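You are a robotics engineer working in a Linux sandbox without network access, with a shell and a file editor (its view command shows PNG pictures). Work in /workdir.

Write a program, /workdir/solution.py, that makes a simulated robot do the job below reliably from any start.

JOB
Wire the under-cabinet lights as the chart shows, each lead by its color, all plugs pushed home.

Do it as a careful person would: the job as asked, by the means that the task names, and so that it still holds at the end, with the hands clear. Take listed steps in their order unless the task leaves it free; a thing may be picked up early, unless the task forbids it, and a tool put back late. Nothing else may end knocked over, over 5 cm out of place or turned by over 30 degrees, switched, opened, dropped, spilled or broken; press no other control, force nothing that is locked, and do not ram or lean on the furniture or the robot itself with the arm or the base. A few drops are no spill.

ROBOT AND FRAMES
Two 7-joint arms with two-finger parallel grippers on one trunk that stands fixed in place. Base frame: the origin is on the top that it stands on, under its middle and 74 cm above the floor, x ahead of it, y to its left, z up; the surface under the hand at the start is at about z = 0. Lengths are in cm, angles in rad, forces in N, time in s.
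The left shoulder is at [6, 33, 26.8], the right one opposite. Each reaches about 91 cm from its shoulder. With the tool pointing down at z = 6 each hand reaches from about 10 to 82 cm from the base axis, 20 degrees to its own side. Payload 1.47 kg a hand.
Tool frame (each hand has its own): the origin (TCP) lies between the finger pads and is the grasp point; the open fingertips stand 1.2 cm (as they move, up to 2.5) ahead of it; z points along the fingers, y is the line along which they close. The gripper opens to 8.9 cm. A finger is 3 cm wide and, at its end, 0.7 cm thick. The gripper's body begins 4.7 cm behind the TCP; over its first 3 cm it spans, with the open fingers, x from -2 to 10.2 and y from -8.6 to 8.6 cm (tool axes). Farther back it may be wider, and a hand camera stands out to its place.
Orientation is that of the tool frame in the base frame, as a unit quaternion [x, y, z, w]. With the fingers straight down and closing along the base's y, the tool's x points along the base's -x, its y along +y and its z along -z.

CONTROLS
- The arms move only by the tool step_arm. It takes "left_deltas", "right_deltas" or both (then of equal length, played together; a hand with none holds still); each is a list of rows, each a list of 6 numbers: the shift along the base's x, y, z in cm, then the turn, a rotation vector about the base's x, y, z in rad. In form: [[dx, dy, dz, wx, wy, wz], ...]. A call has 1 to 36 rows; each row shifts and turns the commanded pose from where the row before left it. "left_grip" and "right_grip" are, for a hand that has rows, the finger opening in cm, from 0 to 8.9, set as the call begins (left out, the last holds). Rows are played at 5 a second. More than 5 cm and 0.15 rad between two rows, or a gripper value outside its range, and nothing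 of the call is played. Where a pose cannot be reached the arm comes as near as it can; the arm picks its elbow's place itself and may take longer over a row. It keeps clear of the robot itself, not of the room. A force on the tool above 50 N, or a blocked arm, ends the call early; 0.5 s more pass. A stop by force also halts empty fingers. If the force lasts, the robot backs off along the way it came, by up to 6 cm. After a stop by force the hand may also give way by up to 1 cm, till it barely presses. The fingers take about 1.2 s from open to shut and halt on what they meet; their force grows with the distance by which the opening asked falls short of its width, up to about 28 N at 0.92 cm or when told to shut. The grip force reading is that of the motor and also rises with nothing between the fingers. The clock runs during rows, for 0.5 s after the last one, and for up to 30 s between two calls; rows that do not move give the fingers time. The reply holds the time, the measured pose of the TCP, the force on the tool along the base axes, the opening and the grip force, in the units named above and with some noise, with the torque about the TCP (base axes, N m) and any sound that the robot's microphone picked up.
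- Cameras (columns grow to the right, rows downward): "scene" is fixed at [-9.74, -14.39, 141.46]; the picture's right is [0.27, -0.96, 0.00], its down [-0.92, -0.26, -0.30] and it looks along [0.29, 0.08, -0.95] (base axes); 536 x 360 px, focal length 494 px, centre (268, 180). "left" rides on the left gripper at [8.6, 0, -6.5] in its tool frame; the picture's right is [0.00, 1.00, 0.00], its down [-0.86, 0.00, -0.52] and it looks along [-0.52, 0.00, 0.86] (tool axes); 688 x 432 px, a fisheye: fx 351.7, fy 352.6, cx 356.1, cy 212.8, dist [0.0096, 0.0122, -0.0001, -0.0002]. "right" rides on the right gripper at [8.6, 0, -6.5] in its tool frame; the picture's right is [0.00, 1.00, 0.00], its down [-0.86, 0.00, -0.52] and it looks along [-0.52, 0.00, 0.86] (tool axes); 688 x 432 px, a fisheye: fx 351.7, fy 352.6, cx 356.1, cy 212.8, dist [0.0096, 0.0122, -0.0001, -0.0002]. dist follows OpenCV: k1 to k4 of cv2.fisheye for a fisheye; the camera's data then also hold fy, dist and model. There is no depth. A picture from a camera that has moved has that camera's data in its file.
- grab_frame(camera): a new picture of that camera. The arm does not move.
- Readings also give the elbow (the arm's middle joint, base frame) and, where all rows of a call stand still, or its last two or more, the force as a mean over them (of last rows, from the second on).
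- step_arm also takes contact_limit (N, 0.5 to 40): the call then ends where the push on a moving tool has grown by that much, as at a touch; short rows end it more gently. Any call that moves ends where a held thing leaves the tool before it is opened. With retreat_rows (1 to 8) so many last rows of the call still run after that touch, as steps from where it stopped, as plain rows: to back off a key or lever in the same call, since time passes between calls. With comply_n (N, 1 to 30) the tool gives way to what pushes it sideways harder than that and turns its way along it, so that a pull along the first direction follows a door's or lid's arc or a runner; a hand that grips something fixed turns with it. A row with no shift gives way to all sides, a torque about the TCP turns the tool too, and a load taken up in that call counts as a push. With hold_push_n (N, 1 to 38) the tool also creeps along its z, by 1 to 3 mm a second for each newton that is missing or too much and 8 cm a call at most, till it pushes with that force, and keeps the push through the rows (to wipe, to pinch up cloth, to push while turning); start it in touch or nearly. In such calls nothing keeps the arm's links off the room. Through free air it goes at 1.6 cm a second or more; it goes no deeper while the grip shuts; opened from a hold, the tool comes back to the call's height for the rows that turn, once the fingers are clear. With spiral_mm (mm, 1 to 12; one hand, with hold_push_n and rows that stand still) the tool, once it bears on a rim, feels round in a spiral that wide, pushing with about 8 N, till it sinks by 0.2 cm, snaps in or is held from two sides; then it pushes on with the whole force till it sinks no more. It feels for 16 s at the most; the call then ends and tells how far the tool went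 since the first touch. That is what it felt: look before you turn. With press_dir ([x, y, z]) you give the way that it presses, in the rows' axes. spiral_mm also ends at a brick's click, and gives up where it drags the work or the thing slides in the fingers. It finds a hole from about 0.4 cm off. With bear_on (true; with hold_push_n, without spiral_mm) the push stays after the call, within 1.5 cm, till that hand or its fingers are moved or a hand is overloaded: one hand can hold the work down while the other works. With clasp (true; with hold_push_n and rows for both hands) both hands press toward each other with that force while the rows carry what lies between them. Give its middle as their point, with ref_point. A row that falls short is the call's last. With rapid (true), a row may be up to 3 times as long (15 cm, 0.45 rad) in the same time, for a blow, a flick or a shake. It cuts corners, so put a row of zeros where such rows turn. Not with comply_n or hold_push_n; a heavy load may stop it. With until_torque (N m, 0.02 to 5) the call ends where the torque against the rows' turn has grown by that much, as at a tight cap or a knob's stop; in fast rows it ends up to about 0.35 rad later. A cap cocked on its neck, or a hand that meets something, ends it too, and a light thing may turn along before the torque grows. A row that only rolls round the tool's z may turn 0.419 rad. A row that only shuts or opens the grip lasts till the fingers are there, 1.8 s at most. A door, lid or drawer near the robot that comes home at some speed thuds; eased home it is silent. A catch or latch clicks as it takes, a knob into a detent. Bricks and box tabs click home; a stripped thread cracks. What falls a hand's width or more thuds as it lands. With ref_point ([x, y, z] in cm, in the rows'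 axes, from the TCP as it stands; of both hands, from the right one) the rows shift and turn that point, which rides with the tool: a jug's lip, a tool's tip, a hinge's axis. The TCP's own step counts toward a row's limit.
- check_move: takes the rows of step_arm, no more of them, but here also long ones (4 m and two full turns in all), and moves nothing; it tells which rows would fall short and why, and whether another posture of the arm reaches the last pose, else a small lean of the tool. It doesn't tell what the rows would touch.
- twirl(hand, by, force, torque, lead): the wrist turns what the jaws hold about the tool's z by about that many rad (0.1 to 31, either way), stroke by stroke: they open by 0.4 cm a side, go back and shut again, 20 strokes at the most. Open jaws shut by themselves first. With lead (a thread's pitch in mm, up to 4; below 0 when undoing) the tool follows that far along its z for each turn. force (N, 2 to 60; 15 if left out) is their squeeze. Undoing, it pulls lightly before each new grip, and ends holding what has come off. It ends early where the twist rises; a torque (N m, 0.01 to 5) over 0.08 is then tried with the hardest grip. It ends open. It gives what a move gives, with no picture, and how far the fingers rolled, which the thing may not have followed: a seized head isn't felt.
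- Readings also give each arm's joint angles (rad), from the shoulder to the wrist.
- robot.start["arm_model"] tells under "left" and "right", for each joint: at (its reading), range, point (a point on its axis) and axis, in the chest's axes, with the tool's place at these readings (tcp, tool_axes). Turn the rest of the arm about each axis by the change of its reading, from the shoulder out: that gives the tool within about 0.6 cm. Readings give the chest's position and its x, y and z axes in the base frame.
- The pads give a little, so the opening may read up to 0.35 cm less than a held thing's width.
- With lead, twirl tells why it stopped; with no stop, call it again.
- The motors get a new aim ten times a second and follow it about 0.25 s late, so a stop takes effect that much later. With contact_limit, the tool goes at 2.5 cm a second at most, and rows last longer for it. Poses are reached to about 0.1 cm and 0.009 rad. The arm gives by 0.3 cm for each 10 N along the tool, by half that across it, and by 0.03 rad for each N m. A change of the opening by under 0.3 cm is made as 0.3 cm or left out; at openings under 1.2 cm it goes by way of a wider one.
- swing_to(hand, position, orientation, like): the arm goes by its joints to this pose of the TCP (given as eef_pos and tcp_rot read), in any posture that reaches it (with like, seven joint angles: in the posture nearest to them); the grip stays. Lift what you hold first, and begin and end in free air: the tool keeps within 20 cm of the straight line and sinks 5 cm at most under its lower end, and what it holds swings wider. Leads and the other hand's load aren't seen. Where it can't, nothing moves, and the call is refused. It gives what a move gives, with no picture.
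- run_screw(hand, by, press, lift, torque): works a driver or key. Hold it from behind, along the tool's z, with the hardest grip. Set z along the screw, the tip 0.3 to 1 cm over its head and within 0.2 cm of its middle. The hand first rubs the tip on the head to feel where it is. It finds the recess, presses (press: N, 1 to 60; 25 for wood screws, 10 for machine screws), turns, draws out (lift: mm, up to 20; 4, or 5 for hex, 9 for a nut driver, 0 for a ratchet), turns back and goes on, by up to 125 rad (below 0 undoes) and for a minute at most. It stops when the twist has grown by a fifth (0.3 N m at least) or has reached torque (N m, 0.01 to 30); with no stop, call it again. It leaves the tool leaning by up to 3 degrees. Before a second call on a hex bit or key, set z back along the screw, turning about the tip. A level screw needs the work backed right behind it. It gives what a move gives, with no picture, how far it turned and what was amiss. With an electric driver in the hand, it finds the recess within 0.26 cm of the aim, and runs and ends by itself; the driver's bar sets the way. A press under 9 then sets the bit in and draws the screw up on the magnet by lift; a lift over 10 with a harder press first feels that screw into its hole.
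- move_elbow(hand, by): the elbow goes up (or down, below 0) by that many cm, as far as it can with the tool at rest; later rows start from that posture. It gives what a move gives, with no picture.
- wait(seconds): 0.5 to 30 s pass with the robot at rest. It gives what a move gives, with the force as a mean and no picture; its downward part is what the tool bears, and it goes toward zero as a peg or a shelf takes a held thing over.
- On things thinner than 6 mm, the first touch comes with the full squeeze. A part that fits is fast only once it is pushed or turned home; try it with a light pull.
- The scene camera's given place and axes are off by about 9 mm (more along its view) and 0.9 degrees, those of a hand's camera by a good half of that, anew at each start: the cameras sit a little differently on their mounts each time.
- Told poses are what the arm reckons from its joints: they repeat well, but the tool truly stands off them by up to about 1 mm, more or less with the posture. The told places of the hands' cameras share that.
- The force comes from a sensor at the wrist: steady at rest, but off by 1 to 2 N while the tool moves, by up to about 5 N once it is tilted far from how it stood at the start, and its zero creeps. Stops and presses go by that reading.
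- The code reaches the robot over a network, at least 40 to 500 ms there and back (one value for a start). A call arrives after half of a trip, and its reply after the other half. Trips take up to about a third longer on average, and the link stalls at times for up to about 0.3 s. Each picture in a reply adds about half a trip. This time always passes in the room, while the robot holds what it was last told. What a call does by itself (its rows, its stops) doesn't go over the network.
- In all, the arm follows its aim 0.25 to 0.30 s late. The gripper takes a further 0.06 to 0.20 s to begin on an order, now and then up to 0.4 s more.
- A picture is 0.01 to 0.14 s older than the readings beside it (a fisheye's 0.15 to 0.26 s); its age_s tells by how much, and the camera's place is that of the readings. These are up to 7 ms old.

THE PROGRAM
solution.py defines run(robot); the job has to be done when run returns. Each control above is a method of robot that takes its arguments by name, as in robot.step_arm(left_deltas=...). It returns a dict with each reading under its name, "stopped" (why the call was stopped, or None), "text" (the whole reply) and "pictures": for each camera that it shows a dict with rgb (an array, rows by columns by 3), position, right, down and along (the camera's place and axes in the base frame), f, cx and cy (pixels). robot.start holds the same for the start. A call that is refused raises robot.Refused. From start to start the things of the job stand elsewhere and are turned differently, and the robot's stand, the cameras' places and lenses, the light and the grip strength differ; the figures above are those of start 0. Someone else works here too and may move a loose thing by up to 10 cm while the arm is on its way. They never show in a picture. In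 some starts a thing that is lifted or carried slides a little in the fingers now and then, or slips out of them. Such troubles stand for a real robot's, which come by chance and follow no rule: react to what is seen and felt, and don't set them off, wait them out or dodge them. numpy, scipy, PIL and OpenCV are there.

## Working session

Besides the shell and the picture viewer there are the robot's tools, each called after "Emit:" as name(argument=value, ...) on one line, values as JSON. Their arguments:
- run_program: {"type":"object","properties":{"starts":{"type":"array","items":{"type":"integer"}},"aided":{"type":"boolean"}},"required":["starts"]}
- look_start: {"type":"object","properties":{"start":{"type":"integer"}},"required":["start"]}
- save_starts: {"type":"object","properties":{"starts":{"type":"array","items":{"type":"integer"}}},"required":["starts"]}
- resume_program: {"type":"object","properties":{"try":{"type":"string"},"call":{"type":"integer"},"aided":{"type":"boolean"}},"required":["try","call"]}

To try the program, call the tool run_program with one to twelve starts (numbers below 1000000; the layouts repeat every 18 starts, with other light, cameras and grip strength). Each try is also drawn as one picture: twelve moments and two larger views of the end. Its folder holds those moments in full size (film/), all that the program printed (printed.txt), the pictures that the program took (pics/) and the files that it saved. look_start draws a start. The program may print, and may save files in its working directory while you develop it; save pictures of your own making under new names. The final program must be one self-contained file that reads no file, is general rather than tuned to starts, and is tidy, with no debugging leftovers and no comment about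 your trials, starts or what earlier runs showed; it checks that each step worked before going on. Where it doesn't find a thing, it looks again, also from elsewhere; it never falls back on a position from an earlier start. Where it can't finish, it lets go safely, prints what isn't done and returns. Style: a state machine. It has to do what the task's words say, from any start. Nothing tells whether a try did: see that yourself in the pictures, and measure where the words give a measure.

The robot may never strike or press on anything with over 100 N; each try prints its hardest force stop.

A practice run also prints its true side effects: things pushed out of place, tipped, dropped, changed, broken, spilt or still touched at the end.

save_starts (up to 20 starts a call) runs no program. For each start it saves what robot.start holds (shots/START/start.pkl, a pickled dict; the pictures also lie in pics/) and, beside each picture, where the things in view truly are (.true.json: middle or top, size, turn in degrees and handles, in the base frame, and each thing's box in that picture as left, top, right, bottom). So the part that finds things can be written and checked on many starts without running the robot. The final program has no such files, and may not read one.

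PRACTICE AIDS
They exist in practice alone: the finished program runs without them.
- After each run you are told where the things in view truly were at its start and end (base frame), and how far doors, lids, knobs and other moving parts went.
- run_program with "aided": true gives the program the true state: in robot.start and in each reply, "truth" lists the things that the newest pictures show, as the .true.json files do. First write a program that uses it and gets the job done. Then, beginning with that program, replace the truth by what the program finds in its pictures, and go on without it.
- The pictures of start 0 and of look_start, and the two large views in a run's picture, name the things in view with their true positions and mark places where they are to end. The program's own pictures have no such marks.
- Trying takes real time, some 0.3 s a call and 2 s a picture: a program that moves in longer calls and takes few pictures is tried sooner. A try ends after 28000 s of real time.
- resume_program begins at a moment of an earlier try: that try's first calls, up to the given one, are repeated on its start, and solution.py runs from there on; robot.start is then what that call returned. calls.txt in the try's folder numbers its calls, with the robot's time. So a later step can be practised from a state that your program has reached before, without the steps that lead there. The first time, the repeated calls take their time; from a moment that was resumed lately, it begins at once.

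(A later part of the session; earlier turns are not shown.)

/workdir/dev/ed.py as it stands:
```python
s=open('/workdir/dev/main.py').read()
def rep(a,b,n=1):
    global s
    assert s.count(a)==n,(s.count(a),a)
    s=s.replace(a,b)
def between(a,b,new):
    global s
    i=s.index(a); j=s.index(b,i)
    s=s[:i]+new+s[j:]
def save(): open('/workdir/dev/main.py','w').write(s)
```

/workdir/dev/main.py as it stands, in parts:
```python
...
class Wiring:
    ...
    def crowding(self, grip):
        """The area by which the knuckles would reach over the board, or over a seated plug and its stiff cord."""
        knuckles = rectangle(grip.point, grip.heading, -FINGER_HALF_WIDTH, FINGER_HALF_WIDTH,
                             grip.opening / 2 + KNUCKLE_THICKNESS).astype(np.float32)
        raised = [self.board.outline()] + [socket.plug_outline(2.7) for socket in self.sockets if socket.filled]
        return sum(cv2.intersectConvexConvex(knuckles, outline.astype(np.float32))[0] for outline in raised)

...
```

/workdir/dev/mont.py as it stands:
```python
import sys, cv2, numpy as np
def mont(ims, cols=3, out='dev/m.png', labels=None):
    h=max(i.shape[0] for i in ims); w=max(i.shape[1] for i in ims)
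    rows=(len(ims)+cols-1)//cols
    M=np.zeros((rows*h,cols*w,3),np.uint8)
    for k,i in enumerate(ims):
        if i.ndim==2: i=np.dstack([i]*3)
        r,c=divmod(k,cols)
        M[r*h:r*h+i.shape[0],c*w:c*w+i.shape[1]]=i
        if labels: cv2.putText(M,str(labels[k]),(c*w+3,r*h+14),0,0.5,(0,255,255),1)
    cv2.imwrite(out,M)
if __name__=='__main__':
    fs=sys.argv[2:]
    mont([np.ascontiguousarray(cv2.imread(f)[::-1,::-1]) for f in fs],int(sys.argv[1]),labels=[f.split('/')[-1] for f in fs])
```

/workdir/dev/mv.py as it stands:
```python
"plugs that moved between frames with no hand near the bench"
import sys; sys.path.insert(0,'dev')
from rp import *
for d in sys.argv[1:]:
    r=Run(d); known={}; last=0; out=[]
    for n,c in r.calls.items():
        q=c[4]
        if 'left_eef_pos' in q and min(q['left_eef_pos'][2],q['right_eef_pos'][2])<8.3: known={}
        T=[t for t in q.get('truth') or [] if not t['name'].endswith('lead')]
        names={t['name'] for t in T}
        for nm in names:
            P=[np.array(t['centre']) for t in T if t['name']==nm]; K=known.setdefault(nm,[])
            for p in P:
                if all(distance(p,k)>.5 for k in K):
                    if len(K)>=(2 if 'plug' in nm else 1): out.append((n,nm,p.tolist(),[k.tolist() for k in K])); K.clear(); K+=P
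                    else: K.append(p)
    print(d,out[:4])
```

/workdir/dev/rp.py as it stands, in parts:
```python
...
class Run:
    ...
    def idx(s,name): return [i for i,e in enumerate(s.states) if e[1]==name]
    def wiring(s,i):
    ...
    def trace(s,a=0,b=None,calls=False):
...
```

```bash
cd /workdir; python - <<'E'
import sys; sys.path.insert(0,'dev')
from rp import *
for d in '19 23 25 29 20 21 24 26'.split():
    r=Run('012_start'+d); print(d,[(round(c,2),r.states[i][4][:3]) for i in r.idx('grasp') for w in [r.wiring(i)] for c in [w.crowding(w.grip)] if c>0])
E
```

```text
19 [(0.92, 'car')]
23 []
25 []
29 []
20 [(0.72, 'car')]
21 []
24 [(3.06, 'sur'), (3.21, 'car')]
26 []
```

Emit:
run_program(starts=[24,26,36,40,27,46,30,31,32,33,34,35], aided=true)

```text
start 24: the program ran to its end; ended at 664 s after 306 calls; force stops 0; side effects: none; picture: runs/014_start24/film.png
truly, at the start (base frame, cm): yellow lead middle [15.9, 21.8, 0.3]; yellow plug middle [27.5, 24.1, 0.6], turned -93.0 degrees; yellow plug middle [27.2, 18.1, 0.6], turned -93.0 degrees; black lead middle [26.0, 14.3, 0.3]; black plug middle [37.5, 17.2, 0.6], turned -92.0 degrees; black plug middle [37.3, 11.2, 0.6], turned -92.0 degrees; red lead middle [21.5, -4.3, 0.3]; red plug middle [31.8, 0.9, 0.6], turned -79.0 degrees; red plug middle [33.5, -4.8, 0.6], turned -79.0 degrees; blue lead middle [17.5, -10.7, 0.4]; blue plug middle [28.7, -14.6, 0.6], turned -123.0 degrees; blue plug middle [25.2, -19.3, 0.6], turned -124.0 degrees; green lead middle [23.7, -41.4, 0.3]; green plug middle [34.3, -36.3, 0.6], turned -79.0 degrees; green plug middle [35.4, -42.2, 0.6], turned -79.0 degrees; wiring chart middle [70.9, -8.0, 13.3], turned -90.0 degrees
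truly, at the end (base frame, cm): yellow lead middle [31.4, 12.3, 2.2]; yellow plug middle [41.1, 24.5, 3.3], turned -90.0 degrees; yellow plug middle [41.1, 0.1, 3.3], turned -90.0 degrees; black lead middle [29.9, 9.0, 1.7]; black plug middle [41.1, 14.5, 3.3], turned -90.0 degrees; black plug middle [41.1, 4.3, 3.3], turned -90.0 degrees; red lead middle [29.9, -13.0, 1.6]; red plug middle [41.1, -8.3, 3.2], turned -90.0 degrees; red plug middle [41.1, -18.0, 3.3], turned -90.0 degrees; blue lead middle [31.0, -14.8, 2.1]; blue plug middle [41.1, -4.1, 3.2], turned -90.0 degrees; blue plug middle [40.9, -26.8, 3.2], turned -93.0 degrees; green lead middle [29.9, -35.7, 1.8]; green plug middle [41.1, -31.1, 3.3], turned -90.0 degrees; green plug middle [41.1, -40.5, 3.3], turned -90.0 degrees; bumper holder middle [17.0, 77.2, 0.8], turned 0.0 degrees
All 10 plugs are home.
..... SagcP SagcP SagcP SagcP SagcP SagcP SagcP SagcP SagcP SagL SagLD SagcP S IRcP S I.

start 26: the program ran to its end; ended at 650 s after 277 calls; force stops 0; side effects: none; picture: runs/014_start26/film.png
truly, at the start (base frame, cm): yellow lead middle [26.4, 33.0, 0.3]; yellow plug middle [37.1, 38.0, 0.6], turned -79.0 degrees; yellow plug middle [38.2, 32.1, 0.6], turned -79.0 degrees; black lead middle [22.2, 18.4, 0.3]; black plug middle [33.7, 16.0, 0.6], turned -116.0 degrees; black plug middle [31.1, 10.7, 0.6], turned -116.0 degrees; red lead middle [21.8, -0.3, 0.3]; red plug middle [33.3, 2.6, 0.6], turned -90.0 degrees; red plug middle [33.2, -3.4, 0.6], turned -90.0 degrees; blue lead middle [17.7, -9.4, 0.3]; blue plug middle [29.4, -7.5, 0.6], turned -95.0 degrees; blue plug middle [28.8, -13.4, 0.6], turned -95.0 degrees; green lead middle [15.5, -21.7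, 0.3]; green plug middle [27.3, -22.2, 0.6], turned -107.0 degrees; green plug middle [25.5, -27.9, 0.6], turned -107.0 degrees; wiring chart middle [71.3, 5.3, 13.3], turned -90.0 degrees
truly, at the end (base frame, cm): yellow lead middle [31.5, 22.3, 2.1]; yellow plug middle [41.1, 34.5, 3.3], turned -90.0 degrees; yellow plug middle [41.1, 10.1, 3.3], turned -90.0 degrees; black lead middle [30.0, 19.5, 1.6]; black plug middle [41.1, 24.5, 3.3], turned -90.0 degrees; black plug middle [41.1, 14.3, 3.3], turned -90.0 degrees; red lead middle [29.9, -2.7, 1.7]; red plug middle [41.1, 1.7, 3.3], turned -90.0 degrees; red plug middle [41.1, -8.0, 3.3], turned -90.0 degrees; blue lead middle [31.1, -5.5, 2.1]; blue plug middle [41.1, 5.9, 3.3], turned -90.0 degrees; blue plug middle [41.1, -16.9, 3.3], turned -90.0 degrees; green lead middle [29.9, -25.7, 1.8]; green plug middle [41.1, -21.1, 3.3], turned -90.0 degrees; green plug middle [41.1, -30.5, 3.3], turned -90.0 degrees; bumper holder middle [17.0, 87.2, 0.8], turned 0.0 degrees
All 10 plugs are home.
..... SagcP SagcP SagcP SagcP SagcP SagcP SagcP SagcP SagcPcP SagLD SagcP S I.

start 36: the program ran to its end; ended at 918 s after 375 calls; force stops 0; side effects: none; picture: runs/014_start36/film.png
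truly, at the start (base frame, cm): yellow lead middle [18.8, 20.0, 0.3]; yellow plug middle [30.6, 20.7, 0.6], turned -101.0 degrees; yellow plug middle [29.4, 14.8, 0.6], turned -101.0 degrees; black lead middle [14.0, -2.3, 0.3]; black plug middle [25.7, -0.5, 0.6], turned -96.0 degrees; black plug middle [25.1, -6.4, 0.6], turned -96.0 degrees; red lead middle [23.0, -10.3, 0.3]; red plug middle [34.7, -9.1, 0.6], turned -99.0 degrees; red plug middle [33.8, -15.0, 0.6], turned -99.0 degrees; blue lead middle [19.9, -21.6, 0.3]; blue plug middle [31.7, -20.3, 0.6], turned -98.0 degrees; blue plug middle [30.8, -26.2, 0.6], turned -98.0 degrees; green lead middle [26.6, -37.7, 0.3]; green plug middle [37.6, -33.5, 0.6], turned -84.0 degrees; green plug middle [38.3, -39.5, 0.6], turned -84.0 degrees; wiring chart middle [71.8, -9.5, 13.3], turned -90.0 degrees
truly, at the end (base frame, cm): yellow lead middle [31.6, 12.5, 1.7]; yellow plug middle [41.1, 24.5, 3.2], turned -89.0 degrees; yellow plug middle [41.1, 0.1, 3.2], turned -90.0 degrees; black lead middle [29.9, 9.6, 1.8]; black plug middle [41.1, 14.5, 3.2], turned -90.0 degrees; black plug middle [41.1, 4.3, 3.3], turned -90.0 degrees; red lead middle [29.9, -12.6, 1.6]; red plug middle [41.1, -8.3, 3.3], turned -90.0 degrees; red plug middle [41.1, -18.0, 3.3], turned -90.0 degrees; blue lead middle [31.2, -15.6, 2.1]; blue plug middle [41.1, -4.1, 3.2], turned -90.0 degrees; blue plug middle [41.1, -26.9, 3.3], turned -90.0 degrees; green lead middle [29.9, -36.0, 1.8]; green plug middle [41.1, -31.1, 3.3], turned -90.0 degrees; green plug middle [41.1, -40.5, 3.3], turned -90.0 degrees; bumper holder middle [17.0, 77.2, 0.8], turned 0.0 degrees
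All 10 plugs are home.
..... SagcP SagcP SagcP SagcP SagcPcD SagcPcD SagcD SagcPcD SagcD SagcP SagcP SagcP SagcP SagcP SagcP S I.

start 40: the program ran to its end; ended at 652 s after 274 calls; force stops 0; side effects: none; picture: runs/014_start40/film.png
truly, at the start (base frame, cm): yellow lead middle [23.0, 38.3, 0.3]; yellow plug middle [34.7, 36.4, 0.6], turned -114.0 degrees; yellow plug middle [32.2, 30.9, 0.6], turned -114.0 degrees; black lead middle [25.5, 15.2, 0.3]; black plug middle [37.0, 17.4, 0.6], turned -94.0 degrees; black plug middle [36.6, 11.5, 0.6], turned -94.0 degrees; red lead middle [21.5, -5.6, 0.3]; red plug middle [31.8, 0.2, 0.6], turned -75.0 degrees; red plug middle [33.3, -5.7, 0.6], turned -75.0 degrees; blue lead middle [25.3, -13.0, 0.4]; blue plug middle [36.7, -15.9, 0.6], turned -118.0 degrees; blue plug middle [33.9, -21.2, 0.6], turned -119.0 degrees; green lead middle [17.8, -23.6, 0.3]; green plug middle [29.3, -26.1, 0.6], turned -117.0 degrees; green plug middle [26.5, -31.4, 0.6], turned -117.0 degrees; wiring chart middle [70.9, 2.0, 13.3], turned -90.0 degrees
truly, at the end (base frame, cm): yellow lead middle [31.5, 22.3, 2.1]; yellow plug middle [41.1, 34.5, 3.2], turned -90.0 degrees; yellow plug middle [41.1, 10.1, 3.3], turned -90.0 degrees; black lead middle [30.0, 19.5, 1.6]; black plug middle [41.1, 24.5, 3.2], turned -90.0 degrees; black plug middle [41.1, 14.3, 3.3], turned -90.0 degrees; red lead middle [31.5, -0.5, 1.8]; red plug middle [41.1, 1.7, 3.3], turned -90.0 degrees; red plug middle [41.1, -8.0, 3.2], turned -90.0 degrees; blue lead middle [31.3, -5.6, 2.4]; blue plug middle [41.1, 5.9, 3.3], turned -89.0 degrees; blue plug middle [41.1, -16.9, 3.3], turned -90.0 degrees; green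 lead middle [29.9, -25.7, 1.8]; green plug middle [41.1, -21.1, 3.3], turned -90.0 degrees; green plug middle [41.1, -30.5, 3.3], turned -90.0 degrees; bumper holder middle [17.0, 87.2, 0.8], turned 0.0 degrees
All 10 plugs are home.
..... SagcP SagcP SagcP SagcP SagcP SagcP SagcP SagcP SagcP SagLD SagcP S I.

start 27: the program ran to its end; ended at 617 s after 263 calls; force stops 0; side effects: none; picture: runs/014_start27/film.png
truly, at the start (base frame, cm): yellow lead middle [25.6, 40.9, 0.3]; yellow plug middle [37.4, 41.6, 0.6], turned -101.0 degrees; yellow plug middle [36.2, 35.7, 0.6], turned -101.0 degrees; black lead middle [22.7, 31.2, 0.3]; black plug middle [34.5, 32.1, 0.6], turned -101.0 degrees; black plug middle [33.4, 26.2, 0.6], turned -101.0 degrees; red lead middle [24.9, 11.7, 0.3]; red plug middle [35.1, 17.7, 0.6], turned -74.0 degrees; red plug middle [36.7, 11.9, 0.6], turned -74.0 degrees; blue lead middle [19.8, -4.3, 0.4]; blue plug middle [30.8, 0.2, 0.6], turned -84.0 degrees; blue plug middle [31.5, -5.8, 0.6], turned -83.0 degrees; green lead middle [25.7, -7.7, 0.3]; green plug middle [36.5, -12.5, 0.6], turned -129.0 degrees; green plug middle [32.7, -17.2, 0.6], turned -127.0 degrees; wiring chart middle [70.9, 12.0, 13.3], turned -90.0 degrees
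truly, at the end (base frame, cm): yellow lead middle [31.4, 32.3, 2.1]; yellow plug middle [41.1, 44.5, 3.3], turned -89.0 degrees; yellow plug middle [41.1, 20.1, 3.3], turned -90.0 degrees; black lead middle [30.0, 29.0, 1.6]; black plug middle [41.1, 34.5, 3.2], turned -90.0 degrees; black plug middle [41.1, 24.3, 3.2], turned -90.0 degrees; red lead middle [29.9, 6.9, 1.6]; red plug middle [41.1, 11.7, 3.3], turned -90.0 degrees; red plug middle [41.1, 2.0, 3.2], turned -90.0 degrees; blue lead middle [31.1, 4.6, 2.2]; blue plug middle [41.1, 15.9, 3.3], turned -90.0 degrees; blue plug middle [41.1, -6.9, 3.3], turned -90.0 degrees; green lead middle [29.9, -16.0, 1.7]; green plug middle [41.1, -11.1, 3.2], turned -90.0 degrees; green plug middle [41.1, -20.5, 3.3], turned -90.0 degrees
All 10 plugs are home.
..... SagcP SagcP SagcP SagcPcP SagcP SagcP SagcP SagcP SagcP SagcP S I.

start 46: the program ran to its end; ended at 749 s after 284 calls; force stops 0; side effects: none; picture: runs/014_start46/film.png
truly, at the start (base frame, cm): yellow lead middle [13.2, 16.4, 0.3]; yellow plug middle [24.8, 18.8, 0.6], turned -93.0 degrees; yellow plug middle [24.5, 12.8, 0.6], turned -93.0 degrees; black lead middle [13.4, 7.1, 0.4]; black plug middle [25.0, 9.6, 0.6], turned -92.0 degrees; black plug middle [24.6, 3.6, 0.7], turned -93.0 degrees; red lead middle [21.5, -0.8, 0.3]; red plug middle [32.3, -5.6, 0.6], turned -129.0 degrees; red plug middle [28.6, -10.3, 0.6], turned -129.0 degrees; blue lead middle [21.4, -20.9, 0.3]; blue plug middle [32.5, -18.5, 0.6], turned -95.0 degrees; blue plug middle [33.1, -24.5, 0.6], turned -94.0 degrees; green lead middle [13.6, -20.9, 0.4]; green plug middle [25.4, -19.1, 0.6], turned -96.0 degrees; green plug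 middle [24.5, -25.0, 0.6], turned -92.0 degrees; wiring chart middle [65.9, -3.0, 13.3], turned -90.0 degrees
truly, at the end (base frame, cm): yellow lead middle [26.4, 17.4, 2.1]; yellow plug middle [36.1, 29.5, 3.3], turned -89.0 degrees; yellow plug middle [36.1, 5.1, 3.2], turned -91.0 degrees; black lead middle [25.0, 14.0, 1.6]; black plug middle [36.1, 19.5, 3.3], turned -90.0 degrees; black plug middle [36.1, 9.3, 3.2], turned -90.0 degrees; red lead middle [24.9, -8.2, 1.6]; red plug middle [36.1, -3.3, 3.3], turned -90.0 degrees; red plug middle [36.1, -13.0, 3.3], turned -90.0 degrees; blue lead middle [26.1, -10.6, 2.1]; blue plug middle [36.1, 0.9, 3.3], turned -89.0 degrees; blue plug middle [36.1, -21.9, 3.3], turned -90.0 degrees; green lead middle [24.9, -30.8, 1.8]; green plug middle [36.0, -26.1, 3.3], turned -91.0 degrees; green plug middle [36.1, -35.5, 3.3], turned -90.0 degrees; bumper holder middle [12.0, 82.2, 0.8], turned 0.0 degrees
All 10 plugs are home.
..... SagcP SagcP SagcP SagcP SagcP Sag SagcP SagcP SagcP SagLD SagcP SagcP S I.

start 30: the program ran to its end; ended at 563 s after 262 calls; force stops 0; side effects: none; picture: runs/014_start30/film.png
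truly, at the start (base frame, cm): yellow lead middle [23.8, 35.8, 0.3]; yellow plug middle [35.0, 32.4, 0.6], turned -122.0 degrees; yellow plug middle [31.9, 27.3, 0.6], turned -122.0 degrees; black lead middle [20.2, 7.3, 0.6]; black plug middle [28.4, 15.9, 0.6], turned -57.0 degrees; black plug middle [31.4, 10.6, 0.7], turned -59.0 degrees; red lead middle [26.3, 5.9, 0.4]; red plug middle [37.8, 3.6, 0.6], turned -115.0 degrees; red plug middle [35.3, -1.8, 0.6], turned -116.0 degrees; blue lead middle [18.7, -6.7, 0.3]; blue plug middle [30.5, -6.0, 0.6], turned -101.0 degrees; blue plug middle [29.3, -11.9, 0.6], turned -101.0 degrees; green lead middle [25.7, -25.0, 0.3]; green plug middle [37.2, -22.7, 0.6], turned -94.0 degrees; green plug middle [36.9, -28.7, 0.6], turned -94.0 degrees; wiring chart middle [70.9, 2.0, 13.3], turned -90.0 degrees
truly, at the end (base frame, cm): yellow lead middle [31.5, 22.4, 1.7]; yellow plug middle [41.1, 34.5, 3.3], turned -90.0 degrees; yellow plug middle [41.1, 10.1, 3.2], turned -90.0 degrees; black lead middle [32.7, 13.9, 1.8]; black plug middle [41.1, 24.4, 3.2], turned -88.0 degrees; black plug middle [41.1, 14.3, 3.2], turned -89.0 degrees; red lead middle [30.9, 0.3, 1.6]; red plug middle [41.1, 1.7, 3.2], turned -90.0 degrees; red plug middle [41.1, -8.0, 3.3], turned -90.0 degrees; blue lead middle [31.2, -5.4, 1.7]; blue plug middle [41.1, 5.9, 3.2], turned -90.0 degrees; blue plug middle [41.1, -16.9, 3.3], turned -90.0 degrees; green lead middle [29.9, -25.7, 1.8]; green plug middle [41.1, -21.1, 3.3], turned -90.0 degrees; green plug middle [41.1, -30.5, 3.3], turned -90.0 degrees; bumper holder middle [17.0, 87.2, 0.8], turned 0.0 degrees
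All 10 plugs are home.
..... SagcP SagcP SagcP SagcP SagcP SagcP SagcP SagcP SagcP SagcPcP S I.

start 31: the program ran to its end; ended at 569 s after 268 calls; force stops 0; side effects: none; picture: runs/014_start31/film.png
truly, at the start (base frame, cm): yellow lead middle [22.6, 18.2, 0.3]; yellow plug middle [32.2, 24.9, 0.6], turned -70.0 degrees; yellow plug middle [34.3, 19.3, 0.6], turned -70.0 degrees; black lead middle [25.9, 6.6, 0.3]; black plug middle [36.8, 11.1, 0.6], turned -83.0 degrees; black plug middle [37.6, 5.1, 0.6], turned -83.0 degrees; red lead middle [23.6, -8.5, 0.4]; red plug middle [32.3, -0.1, 0.6], turned -60.0 degrees; red plug middle [34.5, -5.0, 0.6], turned -59.0 degrees; blue lead middle [24.4, -18.5, 0.5]; blue plug middle [36.0, -18.9, 0.6], turned -105.0 degrees; blue plug middle [34.6, -24.7, 0.6], turned -106.0 degrees; green lead middle [23.7, -37.4, 0.3]; green plug middle [34.2, -32.0, 0.6], turned -78.0 degrees; green plug middle [35.5, -37.9, 0.6], turned -78.0 degrees; wiring chart middle [70.9, -3.0, 13.3], turned -90.0 degrees
truly, at the end (base frame, cm): yellow lead middle [31.4, 17.4, 2.1]; yellow plug middle [41.1, 29.5, 3.2], turned -90.0 degrees; yellow plug middle [41.1, 5.1, 3.3], turned -91.0 degrees; black lead middle [30.0, 13.8, 1.7]; black plug middle [41.1, 19.5, 3.3], turned -90.0 degrees; black plug middle [41.1, 9.3, 3.3], turned -90.0 degrees; red lead middle [31.6, -5.3, 1.9]; red plug middle [41.1, -3.3, 3.3], turned -90.0 degrees; red plug middle [41.1, -13.0, 3.3], turned -91.0 degrees; blue lead middle [31.3, -10.4, 2.3]; blue plug middle [41.1, 0.9, 3.3], turned -89.0 degrees; blue plug middle [41.1, -21.9, 3.2], turned -90.0 degrees; green lead middle [29.9, -30.6, 1.8]; green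 plug middle [41.1, -26.1, 3.3], turned -90.0 degrees; green plug middle [41.1, -35.5, 3.3], turned -90.0 degrees; bumper holder middle [17.0, 82.2, 0.8], turned 0.0 degrees
All 10 plugs are home.
..... SagcP SagcP SagcP SagcP SagcP SagcP SagcP SagcP SagcP SagL SagcP S I.

start 32: the program ran to its end; ended at 638 s after 256 calls; force stops 0; side effects: none; picture: runs/014_start32/film.png
truly, at the start (base frame, cm): yellow lead middle [25.2, 34.4, 0.3]; yellow plug middle [32.6, 43.6, 0.6], turned -53.0 degrees; yellow plug middle [36.2, 38.8, 0.6], turned -53.0 degrees; black lead middle [21.2, 16.8, 0.4]; black plug middle [29.8, 24.7, 0.6], turned -60.0 degrees; black plug middle [32.7, 19.6, 0.6], turned -64.0 degrees; red lead middle [20.7, 10.3, 0.3]; red plug middle [32.0, 12.2, 0.6], turned -96.0 degrees; red plug middle [32.2, 6.5, 0.6], turned -95.0 degrees; blue lead middle [22.6, -0.7, 0.3]; blue plug middle [34.0, 2.2, 0.6], turned -91.0 degrees; blue plug middle [34.0, -3.8, 0.6], turned -91.0 degrees; green lead middle [12.4, -10.3, 0.3]; green plug middle [24.2, -10.0, 0.6], turned -104.0 degrees; green plug middle [22.8, -15.9, 0.6], turned -104.0 degrees; wiring chart middle [71.2, 14.2, 13.3], turned -89.0 degrees
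truly, at the end (base frame, cm): yellow lead middle [31.4, 32.4, 2.2]; yellow plug middle [41.1, 44.5, 3.3], turned -90.0 degrees; yellow plug middle [41.1, 20.1, 3.3], turned -92.0 degrees; black lead middle [29.9, 29.5, 1.7]; black plug middle [41.1, 34.5, 3.3], turned -90.0 degrees; black plug middle [41.1, 24.3, 3.3], turned -90.0 degrees; red lead middle [29.9, 7.4, 1.7]; red plug middle [41.1, 11.7, 3.3], turned -90.0 degrees; red plug middle [41.1, 2.0, 3.3], turned -90.0 degrees; blue lead middle [31.2, 4.5, 2.1]; blue plug middle [41.1, 15.9, 3.3], turned -90.0 degrees; blue plug middle [41.1, -6.9, 3.2], turned -90.0 degrees; green lead middle [29.9, -15.6, 1.7]; green plug middle [41.1, -11.1, 3.3], turned -90.0 degrees; green plug middle [41.1, -20.5, 3.2], turned -90.0 degrees
All 10 plugs are home.
..... SagcP SagcP SagcP SagcP SagcP SagcP SagcP SagcP SagcP SagcPcP S I.

start 33: the program ran to its end; ended at 1279 s after 525 calls; force stops 0; side effects: none; picture: runs/014_start33/film.png
truly, at the start (base frame, cm): yellow lead middle [22.0, 16.5, 0.3]; yellow plug middle [29.9, 25.2, 0.6], turned -55.0 degrees; yellow plug middle [33.3, 20.3, 0.6], turned -56.0 degrees; black lead middle [19.2, 7.7, 0.4]; black plug middle [28.5, 14.8, 0.6], turned -66.0 degrees; black plug middle [30.9, 9.4, 0.6], turned -69.0 degrees; red lead middle [26.2, -8.9, 0.3]; red plug middle [36.9, -3.8, 0.6], turned -79.0 degrees; red plug middle [38.0, -9.7, 0.6], turned -79.0 degrees; blue lead middle [26.3, -27.5, 0.4]; blue plug middle [35.0, -19.2, 0.6], turned -59.0 degrees; blue plug middle [37.5, -24.7, 0.6], turned -61.0 degrees; green lead middle [22.6, -33.2, 0.3]; green plug middle [33.9, -35.4, 0.6], turned -115.0 degrees; green plug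 middle [32.3, -40.1, 0.6], turned -113.0 degrees; wiring chart middle [71.4, -1.8, 13.3], turned -90.0 degrees
truly, at the end (base frame, cm): yellow lead middle [31.4, 17.3, 2.2]; yellow plug middle [41.1, 29.5, 3.3], turned -90.0 degrees; yellow plug middle [41.1, 5.1, 3.3], turned -91.0 degrees; black lead middle [29.9, 14.5, 1.6]; black plug middle [41.1, 19.5, 3.3], turned -91.0 degrees; black plug middle [41.1, 9.3, 3.2], turned -90.0 degrees; red lead middle [29.9, -8.3, 1.6]; red plug middle [41.1, -3.3, 3.3], turned -90.0 degrees; red plug middle [41.1, -13.0, 3.2], turned -90.0 degrees; blue lead middle [31.2, -11.0, 2.0]; blue plug middle [41.1, 0.8, 3.2], turned -88.0 degrees; blue plug middle [41.1, -21.9, 3.1], turned -91.0 degrees; green lead middle [29.0, -28.7, 1.3]; green plug middle [37.0, -23.9, 1.1], turned -130.0 degrees; green plug middle [41.1, -35.5, 3.2], turned -90.0 degrees; bumper holder middle [17.0, 82.2, 0.8], turned 0.0 degrees
Not done: green in socket 9; the plugs that are left could not be found or taken.
..... SagcP SagcP SagcP SagcPD SagcD SagcD SagcD Sag SagcD Sag SagL SagL SagL SagcP SagcP SagcP SagL SagLD SagcP SagcP SagL SagL SagLD SagLD SagcP Sag S.

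start 34: the program ran to its end; ended at 662 s after 300 calls; force stops 0; side effects: none; picture: runs/014_start34/film.png
truly, at the start (base frame, cm): yellow lead middle [12.0, 14.3, 0.3]; yellow plug middle [22.8, 19.1, 0.6], turned -81.0 degrees; yellow plug middle [23.8, 13.2, 0.7], turned -81.0 degrees; black lead middle [26.2, 13.3, 0.3]; black plug middle [37.2, 17.4, 0.6], turned -84.0 degrees; black plug middle [37.8, 11.5, 0.6], turned -84.0 degrees; red lead middle [23.7, -0.7, 0.3]; red plug middle [35.4, -2.5, 0.6], turned -113.0 degrees; red plug middle [33.0, -8.0, 0.6], turned -113.0 degrees; blue lead middle [23.1, -18.0, 0.3]; blue plug middle [34.3, -21.8, 0.6], turned -123.0 degrees; blue plug middle [31.0, -26.8, 0.6], turned -123.0 degrees; green lead middle [17.3, -42.7, 0.3]; green plug middle [26.6, -35.5, 0.6], turned -67.0 degrees; green plug middle [28.9, -41.0, 0.6], turned -67.0 degrees; wiring chart middle [71.8, -6.7, 13.3], turned -90.0 degrees
truly, at the end (base frame, cm): yellow lead middle [31.4, 12.3, 2.1]; yellow plug middle [41.1, 24.5, 3.3], turned -90.0 degrees; yellow plug middle [41.0, 0.1, 3.2], turned -91.0 degrees; black lead middle [30.0, 9.7, 1.6]; black plug middle [41.1, 14.5, 3.2], turned -90.0 degrees; black plug middle [41.1, 4.3, 3.2], turned -90.0 degrees; red lead middle [29.9, -13.3, 1.5]; red plug middle [41.0, -8.3, 3.2], turned -90.0 degrees; red plug middle [41.1, -18.0, 3.2], turned -90.0 degrees; blue lead middle [31.2, -15.5, 2.1]; blue plug middle [41.1, -4.1, 3.3], turned -90.0 degrees; blue plug middle [41.1, -26.9, 3.3], turned -90.0 degrees; green lead middle [29.9, -35.9, 1.8]; green plug middle [41.1, -31.1, 3.3], turned -90.0 degrees; green plug middle [41.1, -40.5, 3.3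], turned -90.0 degrees; bumper holder middle [17.0, 77.2, 0.8], turned 0.0 degrees
All 10 plugs are home.
..... SagcP SagcP SagcP SagcP SagcP SagcP SagcP SagcP SagLD SagcP S SagcPcP S IRcP S I.

start 35: the program ran to its end; ended at 572 s after 267 calls; force stops 0; side effects: none; picture: runs/014_start35/film.png
truly, at the start (base frame, cm): yellow lead middle [26.1, 33.5, 0.3]; yellow plug middle [37.6, 36.3, 0.6], turned -91.0 degrees; yellow plug middle [37.5, 30.3, 0.6], turned -91.0 degrees; black lead middle [25.6, 13.0, 0.3]; black plug middle [36.8, 16.6, 0.6], turned -87.0 degrees; black plug middle [37.1, 10.6, 0.6], turned -87.0 degrees; red lead middle [25.3, 0.5, 0.5]; red plug middle [35.3, 6.7, 0.6], turned -73.0 degrees; red plug middle [37.0, 1.3, 0.7], turned -73.0 degrees; blue lead middle [25.9, -1.9, 0.4]; blue plug middle [37.1, -5.0, 0.6], turned -117.0 degrees; blue plug middle [34.4, -10.3, 0.6], turned -122.0 degrees; green lead middle [26.9, -35.9, 0.3]; green plug middle [37.6, -31.1, 0.6], turned -81.0 degrees; green plug middle [38.6, -37.0, 0.6], turned -81.0 degrees; wiring chart middle [70.9, 2.0, 13.3], turned -90.0 degrees
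truly, at the end (base frame, cm): yellow lead middle [31.4, 22.3, 2.2]; yellow plug middle [41.1, 34.5, 3.3], turned -90.0 degrees; yellow plug middle [41.1, 10.1, 3.3], turned -90.0 degrees; black lead middle [29.9, 19.5, 1.7]; black plug middle [41.1, 24.5, 3.3], turned -90.0 degrees; black plug middle [41.1, 14.3, 3.3], turned -90.0 degrees; red lead middle [29.9, -3.3, 1.5]; red plug middle [41.1, 1.7, 3.3], turned -90.0 degrees; red plug middle [41.1, -8.0, 3.1], turned -90.0 degrees; blue lead middle [31.1, -5.5, 2.1]; blue plug middle [41.1, 5.9, 3.3], turned -89.0 degrees; blue plug middle [41.1, -16.9, 3.2], turned -90.0 degrees; green lead middle [29.9, -25.7, 1.8]; green plug middle [41.1, -21.1, 3.3], turned -90.0 degrees; green plug middle [41.1, -30.5, 3.3], turned -90.0 degrees; bumper holder middle [17.0, 87.2, 0.8], turned 0.0 degrees
All 10 plugs are home.
..... SagcP SagcP SagcP SagcP SagcP SagcP SagcP SagcP SagcP SagL SagcP S I.
```

```bash
cd /workdir; cp dev/main.py dev/main_v014.py
cat > dev/seat.py <<'E'
"when did seated plugs move"
import sys; sys.path.insert(0,'dev')
from rp import *
for d in sys.argv[1:]:
    r=Run(d); face=round(r.states[4][5]['sockets'][0]['pos'][0]-.4)+.4; last={}
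    S=r.wiring(4).sockets
    for n in r.frames:
        for t in r.calls[n][4].get('truth') or []:
            c=t['centre']
            if t['name'].endswith('plug') and 2.8<c[2]<3.6 and c[0]>face-2.2:
                k=int(np.argmin([abs(s.pos[1]-c[1]) for s in S])); out=round(face-1.3-c[0],1)
                if out!=last.get(k,(0,))[0]:
                    i=[j for j,e in enumerate(r.states) if e[2]<n<=e[3]][0]
                    print(d[-2:],'state',i,r.states[i][1],'call',n,'socket',k,t['name'],'out',last.get(k),'->',out,t['yaw'],t['tilt'])
                last[k]=(out,n)
    print(d[-2:],'sounds',[(n,c[4]['heard']) for n,c in r.calls.items() if c[4].get('heard') and c[4]['heard']!='snap'])
E
python dev/seat.py 014_start24 014_start34 014_start46 014_start33 014_start36; python - <<'E'
import sys; sys.path.insert(0,'dev')
from rp import *
r=Run('014_start24'); r.trace(50,60); i=r.idx('reseat')[0]; print(r.states[i][5]['socket'])
E
```

```text
24 state 54 survey call 247 socket 4 blue plug out (0.0, 235) -> 0.3 -88.0 89
24 state 54 survey call 247 socket 7 blue plug out (0.0, 235) -> 0.2 -94.0 89
24 state 70 inspect call 304 socket 4 blue plug out (0.3, 285) -> 0.0 -90.0 89
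24 sounds [(291, 'pop')]
34 state 30 survey call 151 socket 5 red plug out None -> 0.1 -90.0 91
34 state 59 carry call 260 socket 3 yellow plug out (0.0, 252) -> 0.1 -91.0 89
34 sounds [(285, 'pop')]
46 state 64 inspect call 282 socket 8 green plug out None -> 0.1 -91.0 87
46 sounds []
33 state 26 survey call 139 socket 0 yellow plug out None -> 0.2 -91.0 88
33 state 60 survey call 280 socket 0 yellow plug out (0.2, 269) -> 0.3 -92.0 88
33 state 93 survey call 408 socket 0 yellow plug out (0.3, 285) -> 0.0 -90.0 87
33 sounds []
36 sounds []
50 survey [230-233] approach right red [36.6 -4.6] h0.96 sc1.08 ->y-18.1 cord -6.8 z2.65 c1.89
51 approach [233-235] grasp right red [36.6 -4.6] h0.96 sc1.08 ->y-18.1 cord -8.8 z2.65 c1.97
52 grasp [235-240] pull_clear 
53 pull_clear [240-245] survey 
54 survey [245-248] approach right red [ 37.   -10.25] h0.20 sc1.23 ->y-18.1 body -2.0 z2.70 c1.22
55 approach [248-250] grasp right red [ 37.   -10.25] h0.20 sc1.23 ->y-18.1 body -2.0 z2.70 c1.27
56 grasp [250-254] pull_clear 
57 pull_clear [254-255] put_down 
58 put_down [255-262] survey 
59 survey [262-265] approach right red [ 33.5  -16.15] h6.05 sc1.15 ->y-18.1 firm -0.6 z2.70 c0.02
{'pos': array([42.53, -4.08,  3.22]), 'heading': -0.003342065515161474, 'colour': 'blue', 'filled': False, 'redone': True}
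```

```bash
cd /workdir; python dev/hs.py 014_start36 014_start33 014_start34 014_start26 014_start27 014_start30 014_start32 | cut -c1-170; python dev/mv.py 014_start{24,26,36,40,27,46,30,31,32,33,34,35} | cut -c1-260 | grep -v '\[\]$'
```

```text
   28 143 l yel gap 1.24 true-nom [ 0.08  0.   -0.07] 0 err [-0.06 -0.09  0.24 27.33] push_home None 17.8s
   30 152 l yel gap 1.24 true-nom [ 0.05 -0.08 -0.13] -4 err [-0.62 -0.07  1.99 52.98] put_down 
   35 171 l yel gap 1.24 true-nom [ 0.06  0.03 -0.03] 0 err [ 0.69 -0.15 -0.75  4.98] push_home None 18.0s
   37 179 l yel gap 1.24 true-nom [0.02 0.06 0.  ] 0 err [ 0.04 -0.18  0.11 40.06] put_down 
   42 198 r yel gap 1.24 true-nom [ 0.03  0.05 -0.07] -1 err [ 0.02 -0.08  0.11 34.98] put_down 
   47 218 l yel gap 1.24 true-nom [ 0.16 -0.04 -0.02] -2 err [ 0.07 -0.06  0.09 30.82] push_home None 8.4s
   49 227 l yel gap 1.24 true-nom [ 0.19 -0.05 -0.19] -7 err [-0.96 -0.08  2.48 56.2 ] put_down 
   54 247 l yel gap 1.24 true-nom [ 0.2  -0.05 -0.12] -6 err [-0.58  0.01  0.87 37.8 ] put_down 
   59 266 r yel gap 1.24 true-nom [ 0.15  0.06 -0.14] -10 err [ 0.24 -0.1  -0.28 -1.29] push_home snap 4.6s
   64 285 l bla gap 1.24 true-nom [ 0.06 -0.04 -0.02] 0 err [ 0.34 -0.08 -0.35  2.01] push_home snap 6.4s
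014_start36 sock [42.44  3.24] err [ 0.01 -0.08  0.08  1.23] [ 0.36  0.04  0.76 20.34]
   8 65 r red gap 1.24 true-nom [ 0.12  0.03 -0.09] 0 err [ 0.04 -0.04  0.05 -0.57] push_home snap 7.2s
   23 125 l yel gap 1.24 true-nom [ 0.01  0.02 -0.02] 0 err [ 0.06  0.03 -0.05 -1.83] push_home None 11.5s
   72 326 r gre gap 1.24 true-nom [ 0.06  0.01 -0.04] 0 err [ 0.    0.    0.05 -1.15] push_home snap 10.2s
   77 347 l bla gap 1.24 true-nom [ 0.11 -0.01 -0.07] 0 err [-0.01  0.04  0.02 -1.03] push_home snap 9.5s
   119 504 r blu gap 1.24 true-nom [ 0.1   0.01 -0.08] 0 err [ 0.09 -0.01 -0.07 -1.15] push_home snap 9.9s
014_start33 sock [42.41  3.3 ] err [-0.01  0.01  0.03 -1.09] [0.05 0.03 0.07 0.67]
   28 142 r red gap 1.25 true-nom [ 0.23 -0.05 -0.02] 0 err [-0.14  0.02  0.13  0.57] push_home snap 17.6s
   59 260 l yel gap 1.25 true-nom [ 0.27 -0.04 -0.01] 0 err [-0.    0.09 -0.09 -1.38] push_home None 17.4s
014_start34 sock [42.39  3.25] err [-0.08  0.03  0.01 -0.46] [0.05 0.06 0.07 0.73]
   48 221 r gre gap 1.24 true-nom [ 0.1  -0.05 -0.07] 0 err [ 0.01  0.02 -0.01 -0.46] push_home None 17.8s
   60 266 r gre gap 1.24 true-nom [ 0.13 -0.03 -0.04] 0 err [-0.03  0.03  0.06 -0.46] push_home snap 7.3s
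014_start26 sock [42.47  3.17] err [ 0.01  0.02  0.06 -0.46] [0.05 0.03 0.05 0.31]
   23 125 l red gap 1.25 true-nom [ 0.16 -0.    0.02] 0 err [-0.06 -0.03 -0.02 -0.69] push_home None 13.4s
   40 192 l bla gap 1.25 true-nom [0.1  0.03 0.07] 0 err [ 0.   -0.04 -0.04 -0.34] push_home snap 7.2s
   50 232 r gre gap 1.25 true-nom [ 0.1   0.04 -0.19] -1 err [-0.05 -0.07  0.21  1.34] push_home snap 8.8s
014_start27 sock [42.44  3.26] err [-0.02 -0.06 -0.02 -0.69] [0.05 0.03 0.09 0.87]
   38 184 l blu gap 1.22 true-nom [ 0.13  0.02 -0.02] 0 err [ 0.25 -0.11 -0.25  3.38] push_home snap 6.1s
   53 243 l yel gap 1.22 true-nom [0.15 0.04 0.03] 0 err [-0.39 -0.12  0.67 20.11] push_home None 14.6s
   55 251 l yel gap 1.22 true-nom [0.17 0.02 0.03] -1 err [-0.13 -0.1   0.19  0.61] push_home snap 3.5s
014_start30 sock [42.44  3.16] err [-0.   -0.1   0.06 -0.11] [0.15 0.05 0.21 5.85]
   33 161 l yel gap 1.24 true-nom [ 0.15  0.02 -0.04] 0 err [-0.04 -0.08  0.05 -0.69] push_home snap 9.9s
   48 218 r gre gap 1.24 true-nom [-0.02  0.08  0.01] 0 err [ 0.08 -0.06  0.14  0.57] push_home snap 9.8s
   53 237 r gre gap 1.24 true-nom [ 0.1  -0.01 -0.04] 0 err [ 0.03  0.01  0.11 -0.11] push_home None 17.8s
014_start32 sock [42.47  3.19] err [-0.01 -0.03  0.07 -0.69] [0.08 0.04 0.06 0.68]
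```

```bash
cd /workdir && ls && wc -l dev/main.py
```

```text
dev
pics
runs
shots
solution.py
start0
1235 dev/main.py
```

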